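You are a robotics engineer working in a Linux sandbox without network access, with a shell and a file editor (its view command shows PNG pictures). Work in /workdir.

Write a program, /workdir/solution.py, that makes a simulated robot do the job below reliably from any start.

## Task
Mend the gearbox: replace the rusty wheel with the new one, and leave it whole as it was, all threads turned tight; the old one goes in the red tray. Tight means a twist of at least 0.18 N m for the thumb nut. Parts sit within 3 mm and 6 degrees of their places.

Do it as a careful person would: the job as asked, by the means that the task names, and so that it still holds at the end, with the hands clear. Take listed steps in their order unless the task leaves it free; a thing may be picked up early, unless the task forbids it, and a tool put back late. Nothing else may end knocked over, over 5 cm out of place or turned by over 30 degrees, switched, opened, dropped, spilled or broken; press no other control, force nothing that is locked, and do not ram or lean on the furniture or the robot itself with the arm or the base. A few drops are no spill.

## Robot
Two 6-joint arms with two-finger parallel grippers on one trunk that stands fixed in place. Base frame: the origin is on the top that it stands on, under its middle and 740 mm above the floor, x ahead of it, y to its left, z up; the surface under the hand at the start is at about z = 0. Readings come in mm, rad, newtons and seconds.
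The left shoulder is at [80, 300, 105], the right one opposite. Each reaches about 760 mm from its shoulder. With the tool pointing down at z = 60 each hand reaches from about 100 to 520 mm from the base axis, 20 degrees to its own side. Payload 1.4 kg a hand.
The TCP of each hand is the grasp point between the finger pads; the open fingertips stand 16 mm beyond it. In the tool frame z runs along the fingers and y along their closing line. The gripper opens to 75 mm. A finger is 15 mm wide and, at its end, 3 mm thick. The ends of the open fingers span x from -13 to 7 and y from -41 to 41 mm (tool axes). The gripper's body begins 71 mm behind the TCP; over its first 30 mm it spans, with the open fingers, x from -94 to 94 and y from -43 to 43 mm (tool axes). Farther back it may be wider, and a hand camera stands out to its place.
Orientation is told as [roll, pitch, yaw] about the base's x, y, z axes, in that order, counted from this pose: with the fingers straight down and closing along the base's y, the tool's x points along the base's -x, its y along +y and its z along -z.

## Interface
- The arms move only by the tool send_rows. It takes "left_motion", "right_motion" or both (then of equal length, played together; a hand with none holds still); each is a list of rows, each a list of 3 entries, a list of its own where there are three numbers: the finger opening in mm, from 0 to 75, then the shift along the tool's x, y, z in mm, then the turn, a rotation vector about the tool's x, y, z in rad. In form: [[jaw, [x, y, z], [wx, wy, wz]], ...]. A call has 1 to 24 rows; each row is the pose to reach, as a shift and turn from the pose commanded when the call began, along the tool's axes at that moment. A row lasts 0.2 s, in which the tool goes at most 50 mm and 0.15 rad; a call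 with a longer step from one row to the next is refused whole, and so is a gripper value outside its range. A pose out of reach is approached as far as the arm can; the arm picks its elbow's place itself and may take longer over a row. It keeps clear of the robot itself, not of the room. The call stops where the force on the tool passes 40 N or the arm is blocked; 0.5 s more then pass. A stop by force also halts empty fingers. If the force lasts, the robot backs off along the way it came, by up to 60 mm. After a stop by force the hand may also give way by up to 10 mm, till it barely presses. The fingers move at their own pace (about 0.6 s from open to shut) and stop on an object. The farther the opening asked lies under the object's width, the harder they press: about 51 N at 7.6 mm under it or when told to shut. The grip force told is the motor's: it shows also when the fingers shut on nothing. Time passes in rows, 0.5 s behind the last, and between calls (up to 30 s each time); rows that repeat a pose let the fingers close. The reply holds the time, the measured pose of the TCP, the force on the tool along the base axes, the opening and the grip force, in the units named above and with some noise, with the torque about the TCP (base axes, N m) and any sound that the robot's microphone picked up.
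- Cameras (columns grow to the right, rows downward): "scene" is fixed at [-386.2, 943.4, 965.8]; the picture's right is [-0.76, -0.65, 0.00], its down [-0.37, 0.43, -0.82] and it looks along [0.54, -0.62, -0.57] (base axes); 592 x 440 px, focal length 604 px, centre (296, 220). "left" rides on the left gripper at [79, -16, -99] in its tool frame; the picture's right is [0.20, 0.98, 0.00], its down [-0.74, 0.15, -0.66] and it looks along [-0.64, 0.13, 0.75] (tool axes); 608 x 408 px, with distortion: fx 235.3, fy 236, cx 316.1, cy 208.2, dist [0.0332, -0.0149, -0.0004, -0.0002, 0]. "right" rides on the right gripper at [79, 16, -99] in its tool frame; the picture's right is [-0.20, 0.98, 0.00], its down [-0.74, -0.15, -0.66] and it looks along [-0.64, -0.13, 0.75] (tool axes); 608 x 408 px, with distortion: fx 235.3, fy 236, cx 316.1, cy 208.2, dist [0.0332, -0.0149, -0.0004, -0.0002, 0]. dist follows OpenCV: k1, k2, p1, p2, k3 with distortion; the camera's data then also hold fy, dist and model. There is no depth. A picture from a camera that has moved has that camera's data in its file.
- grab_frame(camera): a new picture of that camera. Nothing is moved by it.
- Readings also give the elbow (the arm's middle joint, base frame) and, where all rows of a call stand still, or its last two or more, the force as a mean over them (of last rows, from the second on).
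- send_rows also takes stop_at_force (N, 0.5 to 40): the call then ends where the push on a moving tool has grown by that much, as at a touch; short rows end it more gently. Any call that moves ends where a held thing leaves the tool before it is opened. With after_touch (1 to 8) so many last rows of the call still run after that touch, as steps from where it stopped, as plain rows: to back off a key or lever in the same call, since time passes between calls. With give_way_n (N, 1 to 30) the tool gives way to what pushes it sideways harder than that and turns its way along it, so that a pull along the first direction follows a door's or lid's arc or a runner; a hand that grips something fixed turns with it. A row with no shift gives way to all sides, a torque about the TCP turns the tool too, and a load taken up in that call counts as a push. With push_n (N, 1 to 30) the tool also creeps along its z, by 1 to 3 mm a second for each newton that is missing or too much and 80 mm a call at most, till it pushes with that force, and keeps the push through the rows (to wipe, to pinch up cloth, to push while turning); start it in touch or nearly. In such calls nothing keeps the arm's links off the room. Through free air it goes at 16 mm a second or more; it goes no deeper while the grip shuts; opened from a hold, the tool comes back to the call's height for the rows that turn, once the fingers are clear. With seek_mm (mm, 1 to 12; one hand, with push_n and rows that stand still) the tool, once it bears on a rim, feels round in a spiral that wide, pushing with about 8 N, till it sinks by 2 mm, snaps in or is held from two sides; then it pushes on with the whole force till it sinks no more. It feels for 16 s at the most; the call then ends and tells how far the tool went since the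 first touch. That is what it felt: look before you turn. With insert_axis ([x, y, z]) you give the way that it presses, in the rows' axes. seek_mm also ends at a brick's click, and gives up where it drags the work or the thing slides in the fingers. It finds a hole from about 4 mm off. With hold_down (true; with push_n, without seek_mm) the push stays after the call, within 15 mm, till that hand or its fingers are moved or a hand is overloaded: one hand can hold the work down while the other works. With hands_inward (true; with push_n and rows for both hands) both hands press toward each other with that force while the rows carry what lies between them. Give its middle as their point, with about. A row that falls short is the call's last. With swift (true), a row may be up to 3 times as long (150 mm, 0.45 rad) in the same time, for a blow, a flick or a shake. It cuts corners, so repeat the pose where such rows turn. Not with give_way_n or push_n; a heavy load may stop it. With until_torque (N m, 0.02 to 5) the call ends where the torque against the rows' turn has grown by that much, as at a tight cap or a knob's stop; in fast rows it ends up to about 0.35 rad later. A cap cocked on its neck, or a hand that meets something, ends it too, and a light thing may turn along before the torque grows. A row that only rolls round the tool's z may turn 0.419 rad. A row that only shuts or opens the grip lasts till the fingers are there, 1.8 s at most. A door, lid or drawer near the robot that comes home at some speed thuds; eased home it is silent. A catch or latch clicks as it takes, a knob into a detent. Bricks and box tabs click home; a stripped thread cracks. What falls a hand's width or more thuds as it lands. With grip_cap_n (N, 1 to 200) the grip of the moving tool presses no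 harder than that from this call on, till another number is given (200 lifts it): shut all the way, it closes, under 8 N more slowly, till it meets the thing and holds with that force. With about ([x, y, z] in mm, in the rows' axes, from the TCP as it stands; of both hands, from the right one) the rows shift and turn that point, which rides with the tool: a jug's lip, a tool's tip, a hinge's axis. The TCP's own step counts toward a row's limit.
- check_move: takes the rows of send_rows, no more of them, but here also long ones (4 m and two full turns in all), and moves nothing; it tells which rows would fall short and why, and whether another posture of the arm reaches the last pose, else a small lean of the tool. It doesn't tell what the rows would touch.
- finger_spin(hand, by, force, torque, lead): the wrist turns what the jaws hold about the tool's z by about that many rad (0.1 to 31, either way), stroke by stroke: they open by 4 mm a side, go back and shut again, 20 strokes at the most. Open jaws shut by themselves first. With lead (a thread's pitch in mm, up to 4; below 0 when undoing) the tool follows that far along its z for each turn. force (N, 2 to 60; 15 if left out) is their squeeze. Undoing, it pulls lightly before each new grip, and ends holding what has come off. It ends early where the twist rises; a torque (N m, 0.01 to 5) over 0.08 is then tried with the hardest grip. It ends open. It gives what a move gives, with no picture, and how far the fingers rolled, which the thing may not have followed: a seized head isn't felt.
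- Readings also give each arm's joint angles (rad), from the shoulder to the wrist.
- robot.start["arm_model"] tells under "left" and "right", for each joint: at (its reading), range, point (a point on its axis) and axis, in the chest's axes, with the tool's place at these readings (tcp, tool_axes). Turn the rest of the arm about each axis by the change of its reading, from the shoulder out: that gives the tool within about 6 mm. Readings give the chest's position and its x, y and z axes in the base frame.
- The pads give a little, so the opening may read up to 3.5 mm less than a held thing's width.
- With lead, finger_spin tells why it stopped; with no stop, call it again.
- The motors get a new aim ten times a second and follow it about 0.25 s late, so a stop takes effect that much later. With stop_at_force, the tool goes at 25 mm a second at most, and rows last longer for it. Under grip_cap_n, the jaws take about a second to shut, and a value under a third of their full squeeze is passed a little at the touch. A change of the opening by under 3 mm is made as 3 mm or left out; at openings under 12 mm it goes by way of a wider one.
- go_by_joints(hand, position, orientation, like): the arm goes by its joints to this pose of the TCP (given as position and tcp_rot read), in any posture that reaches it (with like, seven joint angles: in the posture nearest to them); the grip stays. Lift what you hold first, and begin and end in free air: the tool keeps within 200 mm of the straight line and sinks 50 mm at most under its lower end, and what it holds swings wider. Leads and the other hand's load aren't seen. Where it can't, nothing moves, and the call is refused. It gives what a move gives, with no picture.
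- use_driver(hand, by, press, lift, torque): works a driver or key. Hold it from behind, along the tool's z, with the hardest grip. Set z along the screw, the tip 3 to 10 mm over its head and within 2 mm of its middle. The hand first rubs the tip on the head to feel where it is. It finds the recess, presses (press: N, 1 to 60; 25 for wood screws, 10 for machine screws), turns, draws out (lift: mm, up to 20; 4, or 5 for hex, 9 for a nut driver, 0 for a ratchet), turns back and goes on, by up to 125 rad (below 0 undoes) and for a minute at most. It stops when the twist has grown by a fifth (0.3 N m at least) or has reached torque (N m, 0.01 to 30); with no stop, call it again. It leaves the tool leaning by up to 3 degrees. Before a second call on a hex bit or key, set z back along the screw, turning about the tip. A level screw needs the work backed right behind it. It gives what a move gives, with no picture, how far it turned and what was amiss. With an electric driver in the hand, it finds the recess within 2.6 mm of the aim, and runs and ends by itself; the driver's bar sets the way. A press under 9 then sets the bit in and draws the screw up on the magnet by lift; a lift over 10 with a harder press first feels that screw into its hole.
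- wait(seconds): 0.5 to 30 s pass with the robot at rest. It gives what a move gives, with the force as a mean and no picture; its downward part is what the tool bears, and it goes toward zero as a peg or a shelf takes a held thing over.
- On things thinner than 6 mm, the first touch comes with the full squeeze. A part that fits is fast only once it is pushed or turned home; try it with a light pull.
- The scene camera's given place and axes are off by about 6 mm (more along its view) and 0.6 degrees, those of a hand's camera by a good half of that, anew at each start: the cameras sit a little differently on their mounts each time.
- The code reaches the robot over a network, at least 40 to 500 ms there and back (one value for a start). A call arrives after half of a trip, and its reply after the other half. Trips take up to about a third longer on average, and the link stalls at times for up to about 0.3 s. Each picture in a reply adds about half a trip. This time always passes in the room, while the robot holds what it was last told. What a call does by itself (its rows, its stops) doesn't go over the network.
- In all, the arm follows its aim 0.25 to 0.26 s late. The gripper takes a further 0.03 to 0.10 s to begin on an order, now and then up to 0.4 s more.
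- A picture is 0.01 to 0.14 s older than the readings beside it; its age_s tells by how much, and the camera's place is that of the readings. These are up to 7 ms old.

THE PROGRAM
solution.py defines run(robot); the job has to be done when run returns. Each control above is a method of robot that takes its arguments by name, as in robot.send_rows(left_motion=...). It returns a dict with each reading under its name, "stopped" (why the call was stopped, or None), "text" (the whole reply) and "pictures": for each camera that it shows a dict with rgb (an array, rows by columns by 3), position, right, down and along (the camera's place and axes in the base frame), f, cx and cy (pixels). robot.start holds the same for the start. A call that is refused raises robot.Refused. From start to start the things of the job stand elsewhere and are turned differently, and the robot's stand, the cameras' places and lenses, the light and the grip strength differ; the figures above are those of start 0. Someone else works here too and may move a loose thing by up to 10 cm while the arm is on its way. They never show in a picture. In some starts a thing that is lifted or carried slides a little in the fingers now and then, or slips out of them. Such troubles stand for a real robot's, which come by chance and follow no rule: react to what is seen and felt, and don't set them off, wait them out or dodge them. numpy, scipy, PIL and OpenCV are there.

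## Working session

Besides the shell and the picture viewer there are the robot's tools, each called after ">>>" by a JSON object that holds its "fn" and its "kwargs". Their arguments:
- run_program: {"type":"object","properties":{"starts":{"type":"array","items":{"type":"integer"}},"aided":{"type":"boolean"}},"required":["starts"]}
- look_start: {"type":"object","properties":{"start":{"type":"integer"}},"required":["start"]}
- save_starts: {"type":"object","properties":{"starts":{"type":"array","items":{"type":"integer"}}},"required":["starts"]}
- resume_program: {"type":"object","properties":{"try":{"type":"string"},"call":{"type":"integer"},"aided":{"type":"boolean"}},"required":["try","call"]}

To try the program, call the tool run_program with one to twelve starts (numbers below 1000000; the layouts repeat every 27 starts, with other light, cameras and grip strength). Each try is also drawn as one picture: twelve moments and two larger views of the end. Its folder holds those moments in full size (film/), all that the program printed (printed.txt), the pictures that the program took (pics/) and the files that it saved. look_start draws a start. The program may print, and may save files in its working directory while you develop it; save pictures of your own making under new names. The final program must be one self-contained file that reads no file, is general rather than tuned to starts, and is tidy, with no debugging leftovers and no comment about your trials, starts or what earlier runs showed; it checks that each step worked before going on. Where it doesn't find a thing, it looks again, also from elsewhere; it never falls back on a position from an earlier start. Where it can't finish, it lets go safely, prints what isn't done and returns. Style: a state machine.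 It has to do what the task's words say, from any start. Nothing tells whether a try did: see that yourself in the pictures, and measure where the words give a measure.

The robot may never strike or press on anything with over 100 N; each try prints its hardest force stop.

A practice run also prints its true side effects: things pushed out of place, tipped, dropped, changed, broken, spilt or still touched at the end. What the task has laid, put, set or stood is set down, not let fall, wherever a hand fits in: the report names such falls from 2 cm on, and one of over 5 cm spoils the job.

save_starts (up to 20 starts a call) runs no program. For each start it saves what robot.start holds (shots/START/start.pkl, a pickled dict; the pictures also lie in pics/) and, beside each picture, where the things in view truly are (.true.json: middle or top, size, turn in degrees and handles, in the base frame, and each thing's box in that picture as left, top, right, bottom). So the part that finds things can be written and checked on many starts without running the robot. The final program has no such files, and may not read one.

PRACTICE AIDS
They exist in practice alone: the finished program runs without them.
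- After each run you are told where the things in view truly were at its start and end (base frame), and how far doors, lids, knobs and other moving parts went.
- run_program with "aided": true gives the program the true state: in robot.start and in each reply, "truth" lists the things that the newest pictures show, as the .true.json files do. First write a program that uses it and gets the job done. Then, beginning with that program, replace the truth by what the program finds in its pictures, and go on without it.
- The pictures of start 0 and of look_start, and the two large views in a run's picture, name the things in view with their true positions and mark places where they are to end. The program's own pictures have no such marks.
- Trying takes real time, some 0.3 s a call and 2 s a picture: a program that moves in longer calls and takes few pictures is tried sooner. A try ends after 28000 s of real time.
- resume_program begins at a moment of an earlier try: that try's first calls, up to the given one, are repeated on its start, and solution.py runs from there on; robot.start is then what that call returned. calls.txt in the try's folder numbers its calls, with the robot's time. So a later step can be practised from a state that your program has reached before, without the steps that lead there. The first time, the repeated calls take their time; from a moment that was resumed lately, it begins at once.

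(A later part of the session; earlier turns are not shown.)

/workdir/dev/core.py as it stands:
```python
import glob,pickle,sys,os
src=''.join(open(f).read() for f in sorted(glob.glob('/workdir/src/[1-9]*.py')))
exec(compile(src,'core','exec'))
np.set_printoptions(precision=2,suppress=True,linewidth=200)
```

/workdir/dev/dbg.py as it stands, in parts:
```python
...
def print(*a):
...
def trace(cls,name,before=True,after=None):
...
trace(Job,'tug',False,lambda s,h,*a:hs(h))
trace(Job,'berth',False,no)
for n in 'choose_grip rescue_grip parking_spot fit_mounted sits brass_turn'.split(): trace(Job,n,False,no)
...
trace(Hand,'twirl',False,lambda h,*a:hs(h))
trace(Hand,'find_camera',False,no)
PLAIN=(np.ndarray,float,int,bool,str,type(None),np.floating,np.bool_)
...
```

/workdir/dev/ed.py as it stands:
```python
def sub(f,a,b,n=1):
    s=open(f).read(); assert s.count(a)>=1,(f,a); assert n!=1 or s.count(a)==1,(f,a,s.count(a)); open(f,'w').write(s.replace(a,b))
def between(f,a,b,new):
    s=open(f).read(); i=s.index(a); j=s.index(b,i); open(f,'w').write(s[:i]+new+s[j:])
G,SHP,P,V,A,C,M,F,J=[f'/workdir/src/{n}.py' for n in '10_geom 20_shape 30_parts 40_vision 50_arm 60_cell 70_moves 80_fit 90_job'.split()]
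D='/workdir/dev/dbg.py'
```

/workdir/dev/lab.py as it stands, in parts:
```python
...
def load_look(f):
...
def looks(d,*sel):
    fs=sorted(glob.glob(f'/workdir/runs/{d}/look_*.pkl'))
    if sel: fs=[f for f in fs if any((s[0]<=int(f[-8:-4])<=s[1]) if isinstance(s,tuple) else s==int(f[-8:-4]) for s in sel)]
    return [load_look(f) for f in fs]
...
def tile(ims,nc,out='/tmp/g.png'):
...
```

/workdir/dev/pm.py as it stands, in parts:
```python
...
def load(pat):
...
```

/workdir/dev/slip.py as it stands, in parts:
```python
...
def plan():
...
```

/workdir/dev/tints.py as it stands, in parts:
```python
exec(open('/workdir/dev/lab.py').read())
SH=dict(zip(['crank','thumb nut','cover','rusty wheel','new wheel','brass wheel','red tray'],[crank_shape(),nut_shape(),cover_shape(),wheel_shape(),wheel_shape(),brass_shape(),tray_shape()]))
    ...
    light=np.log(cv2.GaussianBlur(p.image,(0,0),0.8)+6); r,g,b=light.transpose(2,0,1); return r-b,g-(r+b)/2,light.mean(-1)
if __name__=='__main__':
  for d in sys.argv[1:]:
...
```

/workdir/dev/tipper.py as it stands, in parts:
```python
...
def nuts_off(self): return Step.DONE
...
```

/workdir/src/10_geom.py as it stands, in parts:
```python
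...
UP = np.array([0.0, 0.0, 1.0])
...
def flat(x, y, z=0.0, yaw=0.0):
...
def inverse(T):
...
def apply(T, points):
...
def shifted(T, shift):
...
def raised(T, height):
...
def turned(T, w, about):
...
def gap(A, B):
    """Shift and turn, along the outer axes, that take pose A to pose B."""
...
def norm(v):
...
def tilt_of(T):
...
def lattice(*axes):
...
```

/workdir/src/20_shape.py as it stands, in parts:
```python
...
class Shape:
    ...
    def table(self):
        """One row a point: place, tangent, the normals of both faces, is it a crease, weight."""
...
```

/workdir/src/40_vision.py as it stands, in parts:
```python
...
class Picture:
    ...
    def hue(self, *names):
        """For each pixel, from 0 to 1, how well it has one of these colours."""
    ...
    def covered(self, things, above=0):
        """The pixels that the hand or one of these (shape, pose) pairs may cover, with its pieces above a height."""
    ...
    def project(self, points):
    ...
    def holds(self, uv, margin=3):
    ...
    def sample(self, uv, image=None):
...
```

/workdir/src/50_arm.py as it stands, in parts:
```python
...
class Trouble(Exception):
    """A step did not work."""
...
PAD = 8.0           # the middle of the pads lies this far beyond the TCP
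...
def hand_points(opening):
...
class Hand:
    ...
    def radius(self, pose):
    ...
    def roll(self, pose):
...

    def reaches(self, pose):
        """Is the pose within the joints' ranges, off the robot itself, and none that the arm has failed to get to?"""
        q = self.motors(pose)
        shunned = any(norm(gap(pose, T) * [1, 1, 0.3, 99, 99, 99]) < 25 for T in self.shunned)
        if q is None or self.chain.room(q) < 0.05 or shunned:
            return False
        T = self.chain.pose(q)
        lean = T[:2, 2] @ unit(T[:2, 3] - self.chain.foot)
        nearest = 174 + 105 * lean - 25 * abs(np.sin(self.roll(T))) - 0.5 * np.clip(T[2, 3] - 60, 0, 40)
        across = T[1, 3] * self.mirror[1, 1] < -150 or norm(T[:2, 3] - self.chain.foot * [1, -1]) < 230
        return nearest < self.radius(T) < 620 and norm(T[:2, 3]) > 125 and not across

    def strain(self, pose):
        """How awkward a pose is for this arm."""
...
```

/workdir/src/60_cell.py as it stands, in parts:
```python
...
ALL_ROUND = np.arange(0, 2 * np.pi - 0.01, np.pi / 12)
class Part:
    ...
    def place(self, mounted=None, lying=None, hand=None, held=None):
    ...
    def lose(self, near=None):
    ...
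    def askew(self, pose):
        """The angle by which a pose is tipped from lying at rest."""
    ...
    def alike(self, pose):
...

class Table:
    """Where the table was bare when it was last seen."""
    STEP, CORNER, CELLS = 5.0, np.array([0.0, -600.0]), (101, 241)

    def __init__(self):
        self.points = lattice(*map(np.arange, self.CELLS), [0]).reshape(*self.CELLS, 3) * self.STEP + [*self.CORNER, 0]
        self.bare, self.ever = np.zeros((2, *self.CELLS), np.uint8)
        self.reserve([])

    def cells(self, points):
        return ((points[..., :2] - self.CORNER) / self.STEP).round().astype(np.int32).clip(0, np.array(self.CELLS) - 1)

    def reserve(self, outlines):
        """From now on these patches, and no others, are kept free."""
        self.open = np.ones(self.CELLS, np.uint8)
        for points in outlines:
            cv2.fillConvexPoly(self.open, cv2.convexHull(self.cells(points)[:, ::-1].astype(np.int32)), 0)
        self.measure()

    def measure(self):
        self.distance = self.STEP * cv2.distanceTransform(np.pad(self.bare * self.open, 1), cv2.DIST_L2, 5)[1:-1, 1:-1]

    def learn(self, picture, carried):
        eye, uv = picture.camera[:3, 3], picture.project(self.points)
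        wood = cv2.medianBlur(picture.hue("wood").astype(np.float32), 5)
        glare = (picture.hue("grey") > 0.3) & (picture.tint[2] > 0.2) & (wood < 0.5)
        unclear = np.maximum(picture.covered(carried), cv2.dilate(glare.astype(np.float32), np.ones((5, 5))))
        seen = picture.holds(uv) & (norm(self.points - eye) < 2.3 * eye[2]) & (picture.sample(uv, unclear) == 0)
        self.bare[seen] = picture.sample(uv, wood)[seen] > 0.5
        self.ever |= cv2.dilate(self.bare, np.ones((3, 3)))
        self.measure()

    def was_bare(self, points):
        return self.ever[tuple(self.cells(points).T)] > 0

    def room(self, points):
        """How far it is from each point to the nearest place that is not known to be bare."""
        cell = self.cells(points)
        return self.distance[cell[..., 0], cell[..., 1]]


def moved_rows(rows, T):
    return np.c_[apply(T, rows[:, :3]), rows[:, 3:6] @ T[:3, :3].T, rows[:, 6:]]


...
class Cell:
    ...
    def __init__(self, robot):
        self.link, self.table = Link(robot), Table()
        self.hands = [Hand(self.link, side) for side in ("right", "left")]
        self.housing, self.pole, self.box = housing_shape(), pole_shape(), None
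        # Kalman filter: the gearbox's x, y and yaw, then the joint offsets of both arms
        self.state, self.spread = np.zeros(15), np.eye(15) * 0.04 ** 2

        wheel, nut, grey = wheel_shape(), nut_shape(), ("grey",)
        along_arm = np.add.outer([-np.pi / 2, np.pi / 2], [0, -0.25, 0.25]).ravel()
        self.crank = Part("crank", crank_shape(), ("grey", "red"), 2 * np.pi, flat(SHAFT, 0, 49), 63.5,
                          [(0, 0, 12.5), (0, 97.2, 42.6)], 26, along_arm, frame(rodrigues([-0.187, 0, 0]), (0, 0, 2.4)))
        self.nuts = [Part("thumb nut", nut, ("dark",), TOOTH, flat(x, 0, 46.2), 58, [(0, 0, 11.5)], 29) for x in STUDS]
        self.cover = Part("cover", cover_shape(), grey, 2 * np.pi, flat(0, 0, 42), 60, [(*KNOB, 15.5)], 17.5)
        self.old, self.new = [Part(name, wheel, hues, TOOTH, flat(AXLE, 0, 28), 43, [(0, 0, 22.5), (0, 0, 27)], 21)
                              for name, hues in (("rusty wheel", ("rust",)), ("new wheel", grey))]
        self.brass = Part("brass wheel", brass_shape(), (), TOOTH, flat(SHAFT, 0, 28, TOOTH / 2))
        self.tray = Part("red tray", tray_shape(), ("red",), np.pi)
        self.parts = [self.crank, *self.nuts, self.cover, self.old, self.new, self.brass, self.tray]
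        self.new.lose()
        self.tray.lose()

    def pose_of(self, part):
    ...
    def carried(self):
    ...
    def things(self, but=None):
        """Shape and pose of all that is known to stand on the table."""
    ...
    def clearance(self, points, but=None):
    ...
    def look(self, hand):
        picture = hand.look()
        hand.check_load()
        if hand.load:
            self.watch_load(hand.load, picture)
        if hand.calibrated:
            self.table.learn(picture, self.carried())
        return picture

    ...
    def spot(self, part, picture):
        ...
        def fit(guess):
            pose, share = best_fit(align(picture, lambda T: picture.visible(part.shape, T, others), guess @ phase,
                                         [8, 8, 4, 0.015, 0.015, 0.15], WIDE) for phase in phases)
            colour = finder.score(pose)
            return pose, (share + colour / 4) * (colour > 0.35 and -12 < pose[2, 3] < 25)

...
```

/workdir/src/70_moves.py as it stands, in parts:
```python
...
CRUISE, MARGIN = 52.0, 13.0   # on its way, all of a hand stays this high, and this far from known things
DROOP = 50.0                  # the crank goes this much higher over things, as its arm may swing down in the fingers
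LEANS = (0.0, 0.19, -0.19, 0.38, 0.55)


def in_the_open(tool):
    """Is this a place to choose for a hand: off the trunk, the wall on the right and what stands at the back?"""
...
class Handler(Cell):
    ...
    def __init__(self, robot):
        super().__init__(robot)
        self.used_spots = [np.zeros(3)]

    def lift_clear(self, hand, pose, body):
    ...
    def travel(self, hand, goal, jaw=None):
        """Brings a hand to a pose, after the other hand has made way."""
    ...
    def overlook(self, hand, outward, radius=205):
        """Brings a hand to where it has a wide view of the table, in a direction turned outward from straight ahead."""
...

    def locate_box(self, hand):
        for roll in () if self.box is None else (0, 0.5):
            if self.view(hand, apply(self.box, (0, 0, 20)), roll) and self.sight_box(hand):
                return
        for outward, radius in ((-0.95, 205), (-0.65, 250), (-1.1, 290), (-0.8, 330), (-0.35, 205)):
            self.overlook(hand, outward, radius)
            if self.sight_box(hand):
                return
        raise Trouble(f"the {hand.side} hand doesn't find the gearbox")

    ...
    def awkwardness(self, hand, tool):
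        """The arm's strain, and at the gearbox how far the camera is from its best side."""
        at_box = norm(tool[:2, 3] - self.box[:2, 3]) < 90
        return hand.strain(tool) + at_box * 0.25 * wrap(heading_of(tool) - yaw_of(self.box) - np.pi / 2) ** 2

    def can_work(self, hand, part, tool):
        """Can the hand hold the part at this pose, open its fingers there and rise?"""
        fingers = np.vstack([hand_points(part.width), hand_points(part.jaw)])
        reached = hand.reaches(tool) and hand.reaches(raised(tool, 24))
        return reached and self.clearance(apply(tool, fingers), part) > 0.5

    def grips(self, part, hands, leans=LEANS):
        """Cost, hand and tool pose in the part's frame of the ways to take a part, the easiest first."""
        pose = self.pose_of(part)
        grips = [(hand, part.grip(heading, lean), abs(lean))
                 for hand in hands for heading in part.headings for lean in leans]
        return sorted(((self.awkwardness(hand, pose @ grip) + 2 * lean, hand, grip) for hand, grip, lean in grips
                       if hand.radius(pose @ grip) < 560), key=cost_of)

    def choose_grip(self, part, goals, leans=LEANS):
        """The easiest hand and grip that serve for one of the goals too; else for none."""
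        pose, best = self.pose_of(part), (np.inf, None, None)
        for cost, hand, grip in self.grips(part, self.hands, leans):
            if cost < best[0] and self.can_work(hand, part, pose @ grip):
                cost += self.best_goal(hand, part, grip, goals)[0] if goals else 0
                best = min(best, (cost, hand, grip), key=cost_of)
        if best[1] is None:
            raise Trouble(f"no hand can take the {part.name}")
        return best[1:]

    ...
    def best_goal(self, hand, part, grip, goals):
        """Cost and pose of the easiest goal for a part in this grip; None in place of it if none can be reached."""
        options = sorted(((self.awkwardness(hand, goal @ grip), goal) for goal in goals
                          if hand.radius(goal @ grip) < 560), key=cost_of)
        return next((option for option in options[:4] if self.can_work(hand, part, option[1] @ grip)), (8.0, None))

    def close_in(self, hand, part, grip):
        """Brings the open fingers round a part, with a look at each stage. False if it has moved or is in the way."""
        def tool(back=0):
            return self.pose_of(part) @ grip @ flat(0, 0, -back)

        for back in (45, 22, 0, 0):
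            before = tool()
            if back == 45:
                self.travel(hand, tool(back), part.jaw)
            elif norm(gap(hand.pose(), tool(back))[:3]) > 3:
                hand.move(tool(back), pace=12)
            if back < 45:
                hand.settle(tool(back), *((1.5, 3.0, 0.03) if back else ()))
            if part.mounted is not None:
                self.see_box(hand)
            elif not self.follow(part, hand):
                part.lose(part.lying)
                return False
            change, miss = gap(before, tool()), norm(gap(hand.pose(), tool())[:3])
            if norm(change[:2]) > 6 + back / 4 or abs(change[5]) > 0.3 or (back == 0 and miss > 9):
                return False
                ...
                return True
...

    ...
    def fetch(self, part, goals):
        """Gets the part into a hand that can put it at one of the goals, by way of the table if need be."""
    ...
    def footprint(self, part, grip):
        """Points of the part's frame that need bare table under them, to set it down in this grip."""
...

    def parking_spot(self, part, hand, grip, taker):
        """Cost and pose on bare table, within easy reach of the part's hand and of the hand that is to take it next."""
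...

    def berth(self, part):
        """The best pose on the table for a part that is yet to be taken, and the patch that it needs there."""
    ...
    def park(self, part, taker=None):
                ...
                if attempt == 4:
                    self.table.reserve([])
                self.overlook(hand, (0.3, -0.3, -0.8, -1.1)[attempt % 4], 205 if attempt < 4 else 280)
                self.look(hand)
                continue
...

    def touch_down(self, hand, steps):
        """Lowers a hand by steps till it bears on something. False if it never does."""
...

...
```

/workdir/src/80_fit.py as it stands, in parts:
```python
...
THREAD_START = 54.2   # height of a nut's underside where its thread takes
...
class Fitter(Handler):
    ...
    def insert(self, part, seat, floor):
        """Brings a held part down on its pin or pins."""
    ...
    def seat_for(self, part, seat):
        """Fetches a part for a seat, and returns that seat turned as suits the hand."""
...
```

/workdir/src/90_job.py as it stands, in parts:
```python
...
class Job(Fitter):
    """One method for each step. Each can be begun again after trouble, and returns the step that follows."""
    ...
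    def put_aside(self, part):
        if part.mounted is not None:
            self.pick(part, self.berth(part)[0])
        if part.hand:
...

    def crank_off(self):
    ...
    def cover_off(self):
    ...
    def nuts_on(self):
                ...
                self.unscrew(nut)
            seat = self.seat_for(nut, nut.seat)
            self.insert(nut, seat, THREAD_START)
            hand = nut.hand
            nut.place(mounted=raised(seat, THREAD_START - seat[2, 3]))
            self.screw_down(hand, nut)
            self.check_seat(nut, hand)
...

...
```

View /tmp/g.png

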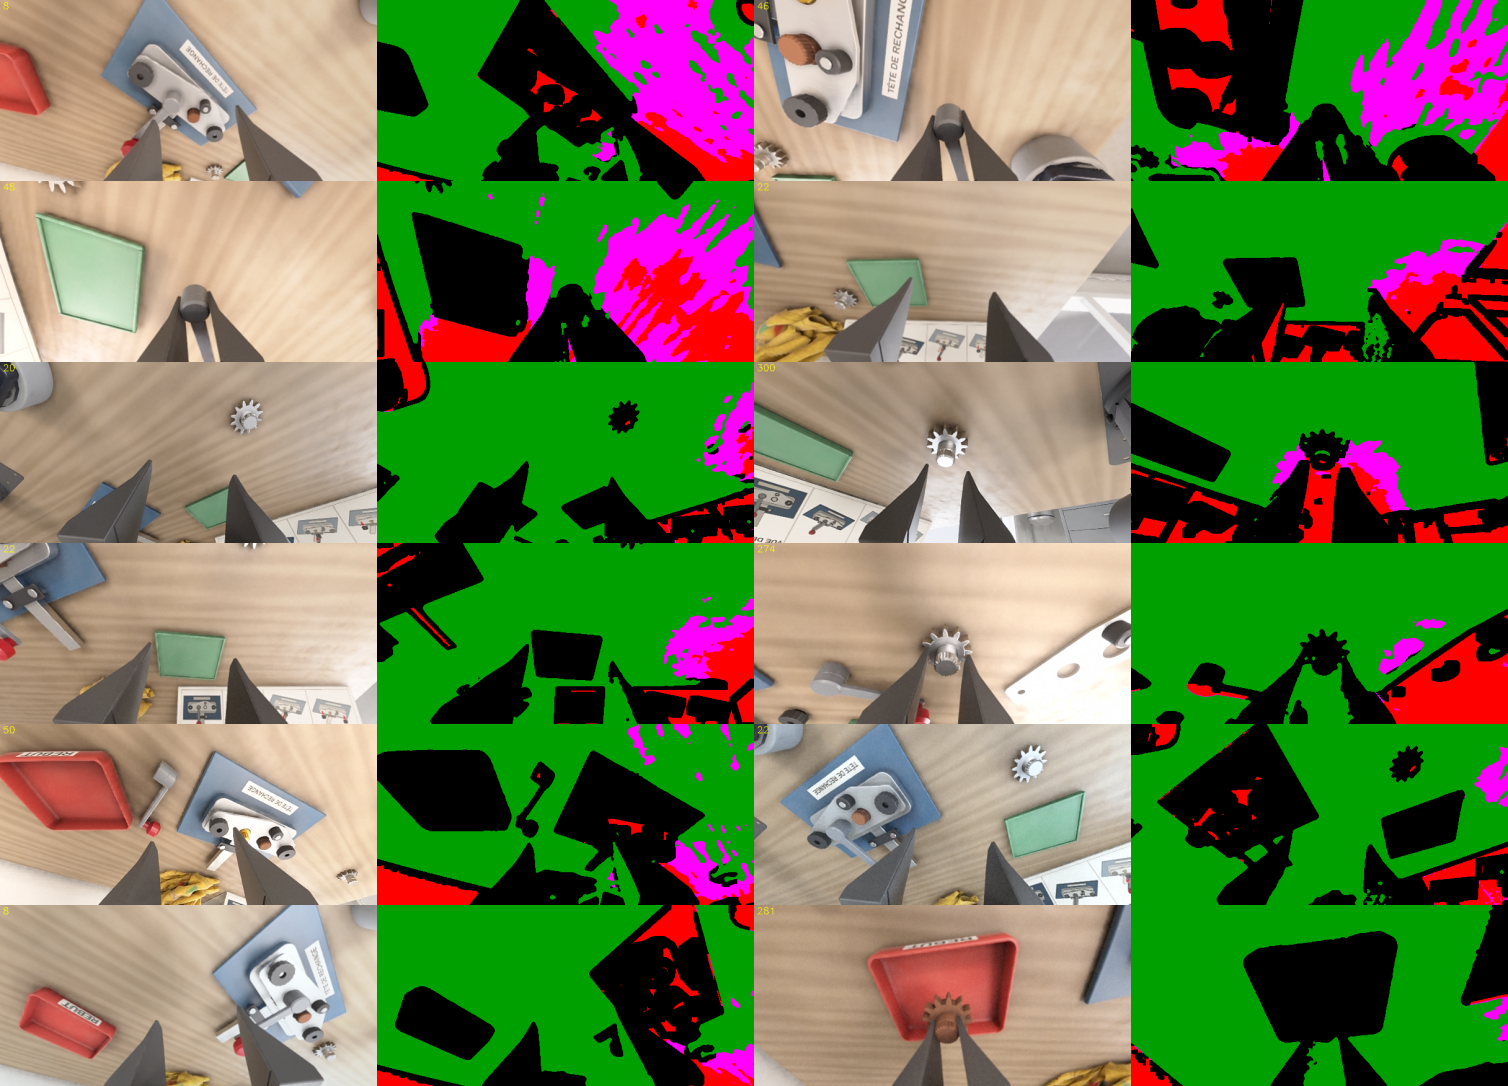

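```bash
cd /workdir; cat > /tmp/e.py <<'E'
exec(open('/workdir/dev/ed.py').read())
between(C,'class Table:','def moved_rows','''class Table:
    """Where the table was bare when it was last seen."""
    STEP, CORNER, CELLS = 5.0, np.array([0.0, -600.0]), (101, 241)

    def __init__(self):
        self.points = lattice(*map(np.arange, self.CELLS), [0]).reshape(*self.CELLS, 3) * self.STEP + [*self.CORNER, 0]
        self.bare, self.ever = np.zeros((2, *self.CELLS), np.uint8)

    def cells(self, points):
        return ((points[..., :2] - self.CORNER) / self.STEP).round().astype(np.int32).clip(0, np.array(self.CELLS) - 1)

    def learn(self, picture, known):
        """Wood shows that a place is bare. Other colours speak against it only from above, and not in glare."""
        eye, uv, hidden = picture.camera[:3, 3], picture.project(self.points), picture.covered(known)
        slant = np.where(picture.holds(uv), norm(self.points - eye) / eye[2], np.inf)
        warm, _, bright = picture.tint
        smooth = cv2.dilate(cv2.morphologyEx(bright, cv2.MORPH_GRADIENT, np.ones((7, 7))), np.ones((5, 5))) < 0.16
        pale = smooth & (bright > -0.25) & (picture.hue("grey") > 0.3)
        wood = np.maximum(cv2.medianBlur(picture.hue("wood").astype(np.float32), 5), pale & (warm > 0.06))
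        unclear = np.maximum(cv2.dilate(hidden, np.ones((13, 13))), pale)
        self.bare[(slant < 2.3) & (picture.sample(uv, wood - hidden) > 0.5)] = 1
        self.bare[(slant < 1.5) & (picture.sample(uv, wood + unclear) < 0.5)] = 0
        self.ever |= cv2.dilate(self.bare, np.ones((3, 3)))

    def was_bare(self, points):
        return self.ever[tuple(self.cells(points).T)] > 0

    def gauge(self, patches):
        """A function that tells how far points are from these patches and from all that is not known to be bare."""
        free = self.bare.copy()
        for points in patches:
            cv2.fillConvexPoly(free, cv2.convexHull(self.cells(points)[:, ::-1].astype(np.int32)), 0)
        distance = self.STEP * cv2.distanceTransform(np.pad(free, 1), cv2.DIST_L2, 5)[1:-1, 1:-1]
        return lambda points: distance[tuple(np.moveaxis(self.cells(points), -1, 0))]


''')
sub(C,'self.table.learn(picture, self.carried())','self.table.learn(picture, self.carried() + self.things())')
E
python3 /tmp/e.py; cat > dev/plan.py <<'E'
# offline test of the planning: plan.py trials dir...   (the map comes from the survey's pictures only)
exec(open('/workdir/dev/lab.py').read())
import copy,time
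def make(d,upto=None):
    n=int(d.split('start')[1])
    class R: start=pickle.load(open(f'/workdir/shots/{n%27}/start.pkl','rb')); Refused=KeyError
    j=Job(R); L=[]
    for f in sorted(glob.glob(f'/workdir/runs/{d}/look_*.pkl')):
        p=load_look(f); E=p.D['extra']
        if upto is None and 'state' in E and E['parts'][5]['lying'] is not None and not E['parts'][5]['lost'] and 'close_in' in p.D['where']: break
        if upto is not None and p.n>upto: break
        j.box=E['box']; j.state=E['state']
        for q,e in zip(j.parts,E['parts']):
            q.mounted,q.lying,q.lost=e['mounted'],e['lying'],e['lost']; q.hand=None
            if e['hand']: q.lost=True
        own=E['state'][3:9] if p.D['side']=='right' else E['state'][9:]
        held=[(q.shape,p.tool@e['held']) for q,e in zip(j.parts,E['parts']) if e['hand']==p.D['side']]
        if E['box'] is not None and 'find_camera' not in p.D['where'] and 'locate_box' not in p.D['where']: j.table.learn(p,held+j.things())
    j.hands[0].offsets,j.hands[1].offsets=j.state[3:9],j.state[9:]
    if upto is None:
        for q in (j.new,j.tray): q.lost=False
    return j
def picture(j,label,sc=2):
    im=cv2.cvtColor(cv2.resize(j.table.bare[::-1,::-1]*150+40,None,fx=sc,fy=sc,interpolation=cv2.INTER_NEAREST),cv2.COLOR_GRAY2BGR)
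    px=lambda p:(int((600-p[1])/5*sc+1),int((500-p[0])/5*sc+1))
    for sh,T in j.things()+[(q.shape,T) for q,T in getattr(j,'marks',[])]:
        for r in sh.hulls: cv2.polylines(im,[cv2.convexHull(np.array([px(p) for p in apply(T,np.vstack(r))]))],True,(0,200,0),1)
    cv2.putText(im,label,(4,14),0,.45,(0,255,255),1); return im
if __name__=='__main__' and sys.argv[1]=='map':
    tile([picture(make(a.split(':')[0],int(a.split(':')[1]) if ':' in a else None),a) for a in sys.argv[2:]],3)
E
OMP_NUM_THREADS=1 python3 dev/plan.py map 033_start121 033_start121:48 033_start121:240 033_start118 033_start118:100 033_start118:400 033_start119 033_start119:400 033_start122 033_start122:400 020_start77 034_start16 034_start24 034_start20 026_start11:300
```

```text
(no output)
```

View /tmp/g.png

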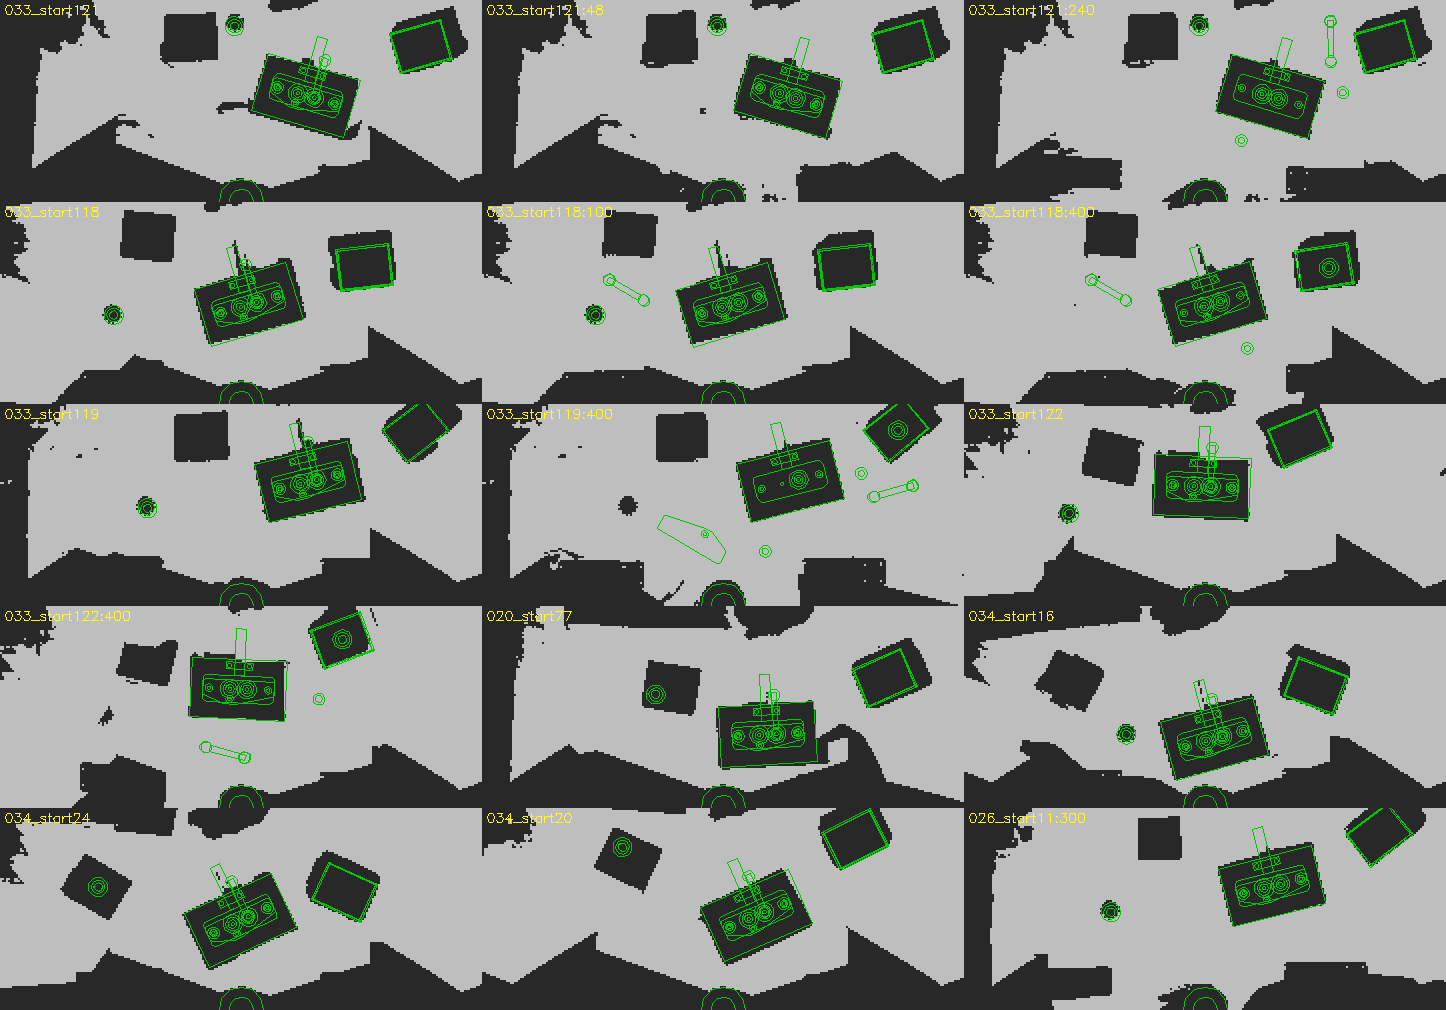

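```bash
cd /workdir; cat > /tmp/e.py <<'E'
exec(open('/workdir/dev/ed.py').read())
sub(C,'free = self.bare.copy()','free = cv2.medianBlur(self.bare, 3)')
sub(M,'''        self.used_spots = [np.zeros(3)]
''','''        self.used_spots, self.reserved = [np.zeros(3)], []
''')
between(M,'    def parking_spot(','    def touch_down(','''    def free_space(self):
        """A function that tells how far points are from all of the table that is taken, reserved or unknown."""
        pieces = [apply(pose, np.vstack(rings)) for shape, pose in self.things() for rings in shape.hulls]
        return self.table.gauge(pieces + self.reserved)

    def parking_spot(self, part, hand, grip, taker):
        """Cost and pose on bare table, within easy reach of the part's hand and of the hand that is to take it next."""
        outline, room_at = self.footprint(part, grip), self.free_space()
        spots = self.table.points[::3, ::3].reshape(-1, 3)
        spots = spots[(room_at(spots) > 15) & (abs(norm(spots[:, :2] - hand.chain.foot) - 320) < 150)]
        costs = norm(spots - self.box[:3, 3]) / 500 + 2.0 * (norm(spots[:, None] - self.used_spots).min(1) < 50)
        costs += np.maximum(0, norm(spots[:, :2] - taker.chain.foot) - 350) / 40
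        options, rest = [], part.stance(grip)
        on_edge = part.askew(rest) > 0.7   # it will be taken from the far side next, so the wrist leans sideways
        for yaw in ALL_ROUND:
            stance = flat(0, 0, 0, yaw) @ rest
            rooms = room_at(spots[:, None] + apply(stance, outline)).min(1, initial=99)
            for spot, cost, room in zip(spots, costs, rooms):
                pose = shifted(stance, spot)
                if room > 9 and in_the_open(tool := pose @ grip) and abs(roll := hand.roll(tool)) < 2.1:
                    cost += hand.strain(tool) + max(0, 50 - room) / 20 + max(0, 20 - room) / 3
                    cost += 2 * (abs(roll) > 1.6) + 2 * (hand.radius(tool) < 205) + 4 * on_edge * abs(np.cos(roll))
                    options.append((cost, pose))
        for cost, pose in sorted(options, key=cost_of)[:1500]:
            if self.can_work(hand, part, pose @ grip, SPARE / 2):
                return cost, pose
        return np.inf, None

    def berths(self, part):
        """For each hand that has one, the best pose on the table for a part that is yet to be taken; the best first."""
        options = []
        for hand in self.hands:
            for effort, _, grip in self.grips(part, [hand]):
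                if hand.reaches(self.pose_of(part) @ grip, SPARE):
                    cost, pose = self.parking_spot(part, hand, grip, hand)
                    options += [] if pose is None else [(effort + cost, pose, self.footprint(part, grip))]
                    break
        return [(pose, apply(pose, outline)) for _, pose, outline in sorted(options, key=cost_of)]

    def park(self, part, taker=None):
        hand = part.hand
        for attempt in range(8):
            pose = self.parking_spot(part, hand, inverse(part.held), taker or hand)[1]
            if pose is None:
                self.reserved = self.reserved if attempt < 2 else []
                self.overlook(hand, (0.3, -0.3, -0.8, -1.1)[attempt % 4], 205 if attempt < 4 else 280)
                self.look(hand)
                continue
            self.used_spots.append(pose[:3, 3])
            self.travel(hand, raised(pose, CRUISE) @ inverse(part.held))
            self.look(hand)
            free = self.free_space()(apply(pose, self.footprint(part, inverse(part.held)))).min() > 4
            if free and self.set_down(part, pose):
                return
        raise Trouble(f"there is no room for the {part.name}")

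''')
sub(M,'''LEANS = (0.0, 0.19, -0.19, 0.38, 0.55)
''','''LEANS = (0.0, 0.19, -0.19, 0.38, 0.55)
SPARE = 0.08                  # rad of the joints' ranges, and a like share of other limits, that plans leave unused
''')
between(M,'    def can_work(','    def grips(','''    def can_work(self, hand, part, tool, spare=0.0):
        """Can the hand hold the part at this pose, open its fingers there and rise?"""
        fingers = np.vstack([hand_points(part.width), hand_points(part.jaw)])
        reached = hand.reaches(tool, spare) and hand.reaches(raised(tool, 24), spare)
        return reached and self.clearance(apply(tool, fingers), part) > 0.5 + 25 * spare

    def tightness(self, hand, part, tool):
        """The cost of working at a pose with little to spare; infinite where it can't be done."""
        if not self.can_work(hand, part, tool):
            return np.inf
        return 1.5 * (not self.can_work(hand, part, tool, SPARE))

''')
between(M,'        pose, best = self.pose_of(part), (np.inf, None, None)','        if best[1] is None:','''        pose, best = self.pose_of(part), (np.inf, None, None)
        for cost, hand, grip in self.grips(part, self.hands, leans):
            if cost < best[0] and (cost := cost + self.tightness(hand, part, pose @ grip)) < best[0]:
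                cost += self.best_goal(hand, part, grip, goals)[0] if goals else 0
                best = min(best, (cost, hand, grip), key=cost_of)
''')
between(M,'        return next((option for option in options[:4]','    def close_in(','''        return min([(12.0, None), *((cost + self.tightness(hand, part, goal @ grip), goal) for cost, goal in options[:4])],
                   key=cost_of)

''')
sub(A,'''    def reaches(self, pose):''','''    def reaches(self, pose, spare=0.0):''')
sub(A,'''self.chain.room(q) < 0.05 or shunned''','''self.chain.room(q) < 0.05 + spare or shunned''')
sub(A,'''        across = T[1, 3] * self.mirror[1, 1] < -150 or norm(T[:2, 3] - self.chain.foot * [1, -1]) < 230
        return nearest < self.radius(T) < 620 and norm(T[:2, 3]) > 125 and not across
''','''        gaps = (self.radius(T) - nearest, 620 - self.radius(T), norm(T[:2, 3]) - 125,
                T[1, 3] * self.mirror[1, 1] + 150, norm(T[:2, 3] - self.chain.foot * [1, -1]) - 230)
        return min(gaps) > 100 * spare
''')
sub(J,'self.pick(part, self.berth(part)[0])','self.pick(part, [pose for pose, _ in self.berths(part)])')
sub(J,'''        self.table.reserve([])
        self.table.reserve(self.berth(self.cover)[1])
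''','''        self.reserved = []
        self.reserved = [patch for _, patch in self.berths(self.cover)[:1]]
''')
sub(J,'''        self.table.reserve([])
        self.put_aside(self.cover)''','''        self.reserved = []
        self.put_aside(self.cover)''')
sub(D,"trace(Job,'berth',False,no)","")
E
python3 /tmp/e.py; cat >> dev/plan.py <<'E'
def simulate(j,rng,log):
    j.marks=[]
    def pick(part,goals=None,leans=LEANS):
        hand,grip=j.choose_grip(part,goals,leans); tool=j.pose_of(part)@grip
        tight=j.tightness(hand,part,tool); lean=tilt_of(tool)
        held=shifted(turned(inverse(grip),[0,rng.normal()*.025,rng.normal()*.02],PAD*UP),[rng.normal()*1.2,0,rng.normal()*1.2])
        part.place(hand=hand,held=held); log.append(f'{part.name[:3]}:{hand.side[0]}'+(f'/{lean:.1f}' if lean>.25 else '')+('t' if tight else ''))
    def set_down(part,pose):
        part.place(lying=pose@flat(*rng.normal(size=2)*2,0,rng.normal()*.03)); j.marks.append((part,pose)); return True
    ps=j.parking_spot
    def spot(part,hand,grip,taker):
        c,T=ps(part,hand,grip,taker)
        if part.hand: log.append(f'({c:.1f})')
        return c,T
    j.parking_spot=spot; j.pick=pick; j.set_down=set_down; j.travel=j.look=j.overlook=j.locate=lambda *a:None
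    j.unscrew=lambda nut:pick(nut,None,(0.0,))
    j.crank_off(); j.nuts_off(); j.cover_off()
    goal=j.fetch(j.old,lambda:j.old.alike(flat(*j.tray.lying[:2,3],4))); j.old.place(lying=goal); log.append('|')
    for part in (j.new,j.cover,*j.nuts,j.crank):
        seat=j.seat_for(part,part.seat); part.place(mounted=seat)
ALL='025_start0 030_start109 026_start2 025_start3 029_start4 030_start5 030_start6 030_start7 031_start8 026_start9 033_start118 033_start119 034_start12 033_start121 033_start122 026_start15 034_start16 034_start17 020_start72 023_start73 034_start20 023_start75 034_start22 020_start77 034_start24 034_start25 034_start26'.split()
def trial(a):
    k,seed=a; d=ALL[k]; j=make(d); rng=np.random.default_rng(seed*100+k); log=[]; t=time.time()
    if seed>=100:
        for q in (j.new,j.tray):
            for _ in range(30):
                T=shifted(q.lying,[*(rng.uniform(-1,1,2)*70),0]); P=apply(T,q.shape.skin)
                if j.clearance(P,q)>10 and j.table.was_bare(T[None,:3,3]).all(): 
                    old=apply(q.lying,q.shape.skin); q.lying=T
                    if q is j.tray or q.lying[2,3]<4:
                        m=np.zeros_like(j.table.bare); cv2.fillConvexPoly(m,cv2.convexHull(j.table.cells(old)[:,::-1].astype(np.int32)),1); j.table.bare|=cv2.dilate(m,np.ones((5,5)))
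                    break
    try: simulate(j,rng,log); r='ok'
    except Trouble as e: r='FAIL '+str(e)
    return f'{k} s{seed} {time.time()-t:.0f}s {r} '+' '.join(log).replace(' (','('),picture(j,f'{k} s{seed}')
if __name__=='__main__' and sys.argv[1]=='sim':
    from multiprocessing import Pool
    ks=range(27) if sys.argv[2]=='all' else eval(sys.argv[2]); out=Pool(2).map(trial,[(k,s) for s in map(int,sys.argv[3:]) for k in ks],1)
    for o in out: print(o[0])
    tile([o[1] for o in out],3)
E
time OMP_NUM_THREADS=1 python3 dev/plan.py sim all 0
```

```text
0 s0 3s ok cra:r(1.4) thu:l(0.7) thu:r(1.2) cov:lt(1.1) rus:r | new:l cov:l thu:l thu:r cra:r
1 s0 3s ok cra:r(1.0) thu:l(0.5) thu:r(0.6) cov:lt(1.0) rus:r | new:l cov:l thu:l thu:r cra:r
2 s0 4s ok cra:l(1.0) thu:l(0.9) thu:r(0.8) cov:lt(1.4) rus:r | new:l cov:l thu:l thu:r cra:l
3 s0 3s ok cra:l(0.8) thu:l(1.5) thu:r(0.9) cov:lt(1.1) rus:r | new:l cov:l thu:l thu:r cra:l
4 s0 3s ok cra:l(1.6) thu:l(2.1) thu:r(0.6) cov:lt(1.6) rus:r | new:l cov:l thu:l thu:r cra:l
5 s0 4s ok cra:r(1.1) thu:l(0.6) thu:r(1.4) cov:lt(1.0) rus:r | new:l cov:l(6.2) cov:l thu:l thu:r cra:r
6 s0 4s ok cra:r(1.2) thu:l(1.4) thu:r(0.5) cov:lt(1.0) rus:r | new:l cov:l thu:l thu:r cra:r
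7 s0 4s ok cra:r(2.2) thu:r(2.0) thu:r(2.8) cov:l(1.0) rus:r | new:l cov:l thu:r thu:r cra:r
8 s0 3s ok cra:r(1.6) thu:l(1.2) thu:r(0.9) cov:lt(0.9) rus:r | new:l cov:l thu:l thu:r cra:r
9 s0 3s ok cra:r(1.0) thu:l(0.5) thu:r(1.2) cov:lt(1.0) rus:r | new:l cov:l thu:l thu:r cra:r
10 s0 4s ok cra:r(3.3) thu:l(0.6) thu:r(1.8) cov:lt(1.0) rus:r | new:l cov:l thu:l thu:r cra:r
11 s0 6s ok cra:r(1.1) thu:r(0.8) thu:r(1.6) cov:rt(0.9) rus:r | new:l/0.4 cov:r thu:r thu:r cra:r
12 s0 4s ok cra:r(2.2) thu:l(0.7) thu:r(1.4) cov:lt(1.1) rus:r | new:l cov:l thu:l thu:r(0.5) thu:r cra:r
13 s0 4s ok cra:r(1.5) thu:r(1.1) thu:r(1.9) cov:rt(1.7) rus:r | new:r cov:r thu:r thu:r cra:r
14 s0 3s ok cra:r(1.2) thu:l(0.7) thu:r(0.5) cov:lt(0.9) rus:r | new:l cov:l thu:l thu:r cra:r
15 s0 4s ok cra:l(1.8) thu:l(2.0) thu:r(0.5) cov:lt(1.0) rus:r | new:l cov:l thu:l thu:r cra:l
16 s0 3s ok cra:r(1.2) thu:l(1.2) thu:r(1.8) cov:rt(1.7) rus:r | new:l cov:r thu:l thu:r cra:r
17 s0 3s ok cra:r(1.7) thu:l(0.9) thu:r(1.5) cov:lt(1.1) rus:r | new:l cov:l thu:l thu:r cra:r
18 s0 5s ok cra:r(1.9) thu:l(1.0) thu:r(1.8) cov:rt(1.0) rus:r | new:l cov:r(5.3) cov:r thu:l thu:r cra:r
19 s0 4s ok cra:r(3.6) thu:l(0.5) thu:r(2.3) cov:rt(1.2) rus:r | new:lt cov:r thu:l thu:r cra:r
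20 s0 4s ok cra:r(2.3) thu:r(0.9) thu:r(2.4) cov:rt(1.0) rus:r | new:l cov:r thu:r(1.0) thu:r thu:r cra:r
21 s0 3s ok cra:l(1.9) thu:l(1.1) thu:r(0.9) cov:lt(1.4) rus:r | new:l cov:l thu:l thu:r cra:l
22 s0 3s ok cra:r(1.5) thu:l(0.7) thu:r(1.0) cov:lt(1.0) rus:r | new:l cov:l thu:l thu:r cra:r
23 s0 4s ok cra:r(2.4) thu:r(1.6) thu:r(2.3) cov:rt(0.7) rus:r | new:l cov:r thu:r thu:r cra:r
24 s0 4s ok cra:r(1.9) thu:l(0.5) thu:r(1.9) cov:rt(1.0) rus:r | new:l cov:r thu:l thu:r(1.0) thu:r(1.7) thu:r cra:r
25 s0 3s ok cra:r(1.9) thu:r(1.3) thu:r(2.1) cov:rt(6.4) rus:r | new:l cov:r thu:r thu:r cra:r
26 s0 3s ok cra:r(1.1) thu:l(0.8) thu:r(1.1) cov:lt(1.0) rus:r | new:l cov:l thu:l thu:r cra:r
real	0m53.559s
user	1m43.659s
sys	0m0.775s
```

```bash
cd /workdir; cat > /tmp/a.py <<'E'
sys_argv=None
import sys; sys.argv=['x','none']
exec(open('/workdir/dev/plan.py').read())
j=make('033_start122'); j.crank.lose()
for part in (j.nuts[0],j.nuts[1],j.cover,j.old):
    if part is j.cover:
        for n in j.nuts: n.lose()
    if part is j.old: j.cover.lose()
    for lean in (0,0.19,0.38,-0.19):
        out=[]
        for h in ALL_ROUND:
            tool=j.pose_of(part)@part.grip(h,lean); out.append(min(j.clearance(apply(tool,hand_points(w)),part) for w in (part.width,part.jaw)))
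        print(part.name,lean,np.round(out,1).tolist())
E
OMP_NUM_THREADS=1 python3 /tmp/a.py
```

```text
thumb nut 0 [2.9, 2.9, 2.9, 2.9, 2.9, 2.9, 2.9, 2.9, 2.9, 2.9, 2.9, 2.9, 2.9, 2.9, 2.9, 2.9, 2.9, 2.9, 2.9, 2.9, 2.9, 2.9, 2.9, 2.9]
thumb nut 0.19 [1.8, 1.8, 1.8, 1.8, 1.8, 1.8, 1.8, 1.8, 1.8, 1.8, 1.8, 1.8, 1.8, 1.8, 1.8, 1.8, 1.8, 1.8, 1.8, 1.8, 1.8, 1.8, 1.8, 1.8]
thumb nut 0.38 [1.0, 1.0, 1.0, 1.0, 1.0, 1.0, 1.0, 1.0, 1.0, 1.0, 1.0, 1.0, 1.0, 1.0, 1.0, 1.0, 1.0, 1.0, 1.0, 1.0, 1.0, 1.0, 1.0, 1.0]
thumb nut -0.19 [1.7, 1.7, 1.7, 1.7, 1.7, 1.7, 1.7, 1.7, 1.7, 1.7, 1.7, 1.7, 1.7, 1.7, 1.7, 1.7, 1.7, 1.7, 1.7, 1.7, 1.7, 1.7, 1.7, 1.7]
thumb nut 0 [2.9, 2.9, 2.9, 2.9, 2.9, 2.9, 2.9, 2.9, 2.9, 2.9, 2.9, 2.9, 2.9, 2.9, 2.9, 2.9, 2.9, 2.9, 2.9, 2.9, 2.9, 2.9, 2.9, 2.9]
thumb nut 0.19 [1.8, 1.8, 1.8, 1.8, 1.8, 1.8, 1.8, 1.8, 1.8, 1.8, 1.8, 1.8, 1.8, 1.8, 1.8, 1.8, 1.8, 1.8, 1.8, 1.8, 1.8, 1.8, 1.8, 1.8]
thumb nut 0.38 [1.0, 1.0, 1.0, 1.0, 1.0, 1.0, 1.0, 1.0, 1.0, 1.0, 1.0, 1.0, 1.0, 1.0, 1.0, 1.0, 1.0, 1.0, 1.0, 1.0, 1.0, 1.0, 1.0, 1.0]
thumb nut -0.19 [1.7, 1.7, 1.7, 1.7, 1.7, 1.7, 1.7, 1.7, 1.7, 1.7, 1.7, 1.7, 1.7, 1.7, 1.7, 1.7, 1.7, 1.7, 1.7, 1.7, 1.7, 1.7, 1.7, 1.7]
cover 0 [-4.5, -5.3, -6.9, -2.5, -2.5, -0.2, 1.8, -0.2, -2.5, -2.5, -6.9, -5.3, -4.5, -5.3, -3.9, 1.5, 4.7, 4.7, 6.2, 4.7, 4.7, 1.4, -4.0, -5.3]
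cover 0.19 [-4.2, -5.0, -5.1, -3.0, -0.3, 0.5, 3.7, 0.4, -0.3, -3.1, -5.2, -4.9, -4.2, -6.0, -3.4, 1.0, 4.4, 6.0, 6.0, 6.0, 4.3, 0.9, -3.5, -6.0]
cover 0.38 [-3.6, -4.5, -6.2, -2.5, 0.6, 2.5, 4.1, 2.5, 0.6, -2.5, -6.2, -4.4, -3.6, -6.3, -2.6, 0.6, 3.2, 5.1, 7.1, 5.0, 3.1, 0.5, -2.7, -6.3]
cover -0.19 [-4.2, -5.1, -6.7, -5.4, -2.2, -1.9, 0.3, -1.9, -2.3, -5.4, -6.8, -5.2, -4.2, -5.0, -5.0, 0.0, 3.4, 4.4, 6.8, 4.4, 3.4, -0.1, -5.1, -5.0]
rusty wheel 0 [6.5, 5.3, 4.4, 0.6, 2.7, 2.7, 2.7, 2.7, 2.7, 2.7, 6.2, 6.8, 6.5, 6.8, 6.2, 2.7, 2.7, 2.7, 2.7, 2.7, 2.7, 0.6, 4.4, 5.3]
rusty wheel 0.19 [6.9, 6.8, 4.6, 4.2, 2.9, 1.7, 1.6, 1.6, 1.6, 2.7, 6.9, 6.8, 6.9, 6.8, 6.9, 2.7, 1.6, 1.6, 1.6, 1.7, 2.9, 4.2, 4.6, 6.8]
rusty wheel 0.38 [7.3, 7.0, 5.9, 4.4, 3.3, 0.8, 0.8, 0.8, 0.8, 4.5, 7.3, 7.0, 7.3, 7.0, 7.3, 4.5, 0.8, 0.8, 0.8, 0.8, 3.3, 4.4, 5.9, 7.0]
rusty wheel -0.19 [5.8, 1.3, -1.1, -0.5, 1.5, 1.5, 1.5, 1.7, 2.8, 4.2, 4.7, 6.8, 6.9, 6.8, 4.7, 4.2, 2.8, 1.7, 1.5, 1.5, 1.5, -0.5, -1.1, 1.3]
```

```bash
cd /workdir; cat > /tmp/e.py <<'E'
exec(open('/workdir/dev/ed.py').read())
sub(M,'> 0.5 + 25 * spare','> 0.5 + 15 * spare')
between(M,'    def tightness(','    def choose_grip(','''    def tightness(self, hand, part, tool):
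        """The cost of working at a pose with little or nothing to spare; infinite where it can't be done."""
        if not self.can_work(hand, part, tool, -SPARE):
            return np.inf
        return 0.0 if self.can_work(hand, part, tool, SPARE) else 1.5 if self.can_work(hand, part, tool) else 6.0

    def grips(self, part, hands, leans=LEANS):
        """Cost, hand and tool pose in the part's frame of the ways to take a part, the easiest first."""
        pose, options = self.pose_of(part), []
        for hand, heading, lean in product(hands, part.headings, leans):
            grip = raised(part.grip(heading, lean), 6 * abs(lean))   # leaning fingers dip a corner
            tool = pose @ grip
            if hand.radius(tool) < 560:
                misses = sum(norm(gap(tool, T) * [1, 1, 1, 0, 0, 50]) < 25 for T in self.missed)
                options.append((self.awkwardness(hand, tool) + 2 * abs(lean) + 0.7 * misses, hand, grip))
        return sorted(options, key=cost_of)

''')
sub(M,'self.used_spots, self.reserved = [np.zeros(3)], []','self.used_spots, self.reserved, self.missed = [np.zeros(3)], [], []')
sub(M,'''                return hand
            if part.fallen:
''','''                return hand
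            self.missed.append(self.pose_of(part) @ grip)
            if part.fallen:
''')
sub(A,'self.chain.room(q) < 0.05 + spare or shunned','self.chain.room(q) < max(0.05 + spare, 0.02) or shunned')
sub(C,'[(0, 0, 22.5), (0, 0, 27)]','[(0, 0, 23.5), (0, 0, 27)]')
sub(C,'(colour > 0.35 and -12 < pose[2, 3] < 25)','(colour > (0.35 if share < 0.55 else 0.05) and -12 < pose[2, 3] < 25)')
sub(J,'''            seat = self.seat_for(nut, nut.seat)
            self.insert(nut, seat, THREAD_START)
            hand = nut.hand
            nut.place(mounted=raised(seat, THREAD_START - seat[2, 3]))
''','''            start = self.seat_for(nut, raised(nut.seat, THREAD_START - nut.seat[2, 3]))
            self.insert(nut, start, THREAD_START)
            hand = nut.hand
            nut.place(mounted=start)
''')
sub('/workdir/dev/plan.py','seat=j.seat_for(part,part.seat); part.place(mounted=seat)','seat=j.seat_for(part,raised(part.seat,8*(part in j.nuts))); part.place(mounted=raised(seat,-8*(part in j.nuts)))')
E
python3 /tmp/e.py; time OMP_NUM_THREADS=1 python3 dev/plan.py sim all 0 1 2 100 101 102 103 > /tmp/sim.txt; grep -c ok /tmp/sim.txt; grep -E 'FAIL|inf|\(([4-9]|[1-9][0-9])\.|\|.*\(' /tmp/sim.txt
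```

```text
181
25 s0 3s ok cra:r(1.9) thu:r(1.3) thu:r(2.1) cov:r(6.4) rus:r | new:l cov:r thu:r thu:r cra:r
10 s1 3s ok cra:r(2.6) thu:l(0.6) thu:r(1.9) cov:r(4.4) rus:r | new:l cov:r thu:l thu:r cra:r
25 s2 3s ok cra:r(1.9) thu:r(1.1) thu:r(1.8) cov:r(6.5) rus:r | new:l cov:r thu:r thu:r cra:r
7 s100 3s ok cra:r(2.0) thu:r(1.6) thu:r(1.9) cov:r(4.3) rus:r | new:l cov:r thu:r thu:r cra:r
10 s100 2s FAIL no hand can take the new wheel cra:r(1.5) thu:l(0.5) thu:r(1.8) cov:l(0.9) rus:r |
20 s100 4s ok cra:r(2.8) thu:r(3.0) thu:r(4.1) cov:r(1.7) rus:r | new:l cov:r thu:l thu:r cra:r
25 s100 3s ok cra:r(1.5) thu:r(2.0) thu:r(2.0) cov:r(4.9) rus:r | new:l cov:r thu:r thu:r cra:r
13 s101 3s ok cra:r(2.1) thu:r(1.8) thu:r(2.9) cov:r(4.8) rus:r | new:r cov:r thu:r thu:r cra:r
19 s101 2s FAIL no hand can take the new wheel cra:r(1.4) thu:l(0.5) thu:r(1.5) cov:r(2.4) rus:r |
24 s101 2s ok cra:r(2.5) thu:l(1.1) thu:r(1.2) cov:r(4.0) rus:r | new:l cov:r thu:l thu:r cra:r
7 s102 3s ok cra:r(2.0) thu:r(3.2) thu:r(3.2) cov:r(8.1) rus:r | new:l cov:r thu:r thu:r cra:r
8 s102 2s FAIL no hand can take the new wheel cra:r(1.0) thu:l(1.2) thu:r(0.8) cov:l(0.9) rus:r |
10 s102 3s ok cra:r(1.9) thu:l(0.5) thu:r(1.9) cov:r(6.2) rus:r | new:lt cov:r thu:l thu:r cra:r
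16 s102 2s FAIL no hand can take the new wheel cra:r(1.1) thu:l(1.3) thu:r(1.2) cov:r(1.9) rus:r |
19 s102 2s FAIL no hand can take the new wheel cra:r(4.1) thu:l(0.6) thu:r(1.6) cov:r(1.1) rus:r |
26 s102 1s FAIL no hand can take the new wheel cra:r(1.1) thu:l(0.8) thu:r(1.1) cov:l(1.0) rus:r |
3 s103 2s FAIL no hand can take the new wheel cra:l(1.0) thu:l(0.8) thu:r(0.8) cov:l(1.1) rus:r |
7 s103 2s ok cra:r(2.0) thu:r(2.2) thu:r(2.2) cov:r(6.0) rus:r | new:l cov:r thu:r thu:r cra:r
11 s103 3s FAIL no hand can take the new wheel cra:r(1.1) thu:r(0.9) thu:r(1.9) cov:r(0.6) rus:r |
25 s103 2s ok cra:r(1.5) thu:r(1.9) thu:r(2.1) cov:r(4.0) rus:r | new:l cov:r thu:r thu:r cra:r
real	4m59.251s
user	9m47.959s
sys	0m3.486s
```

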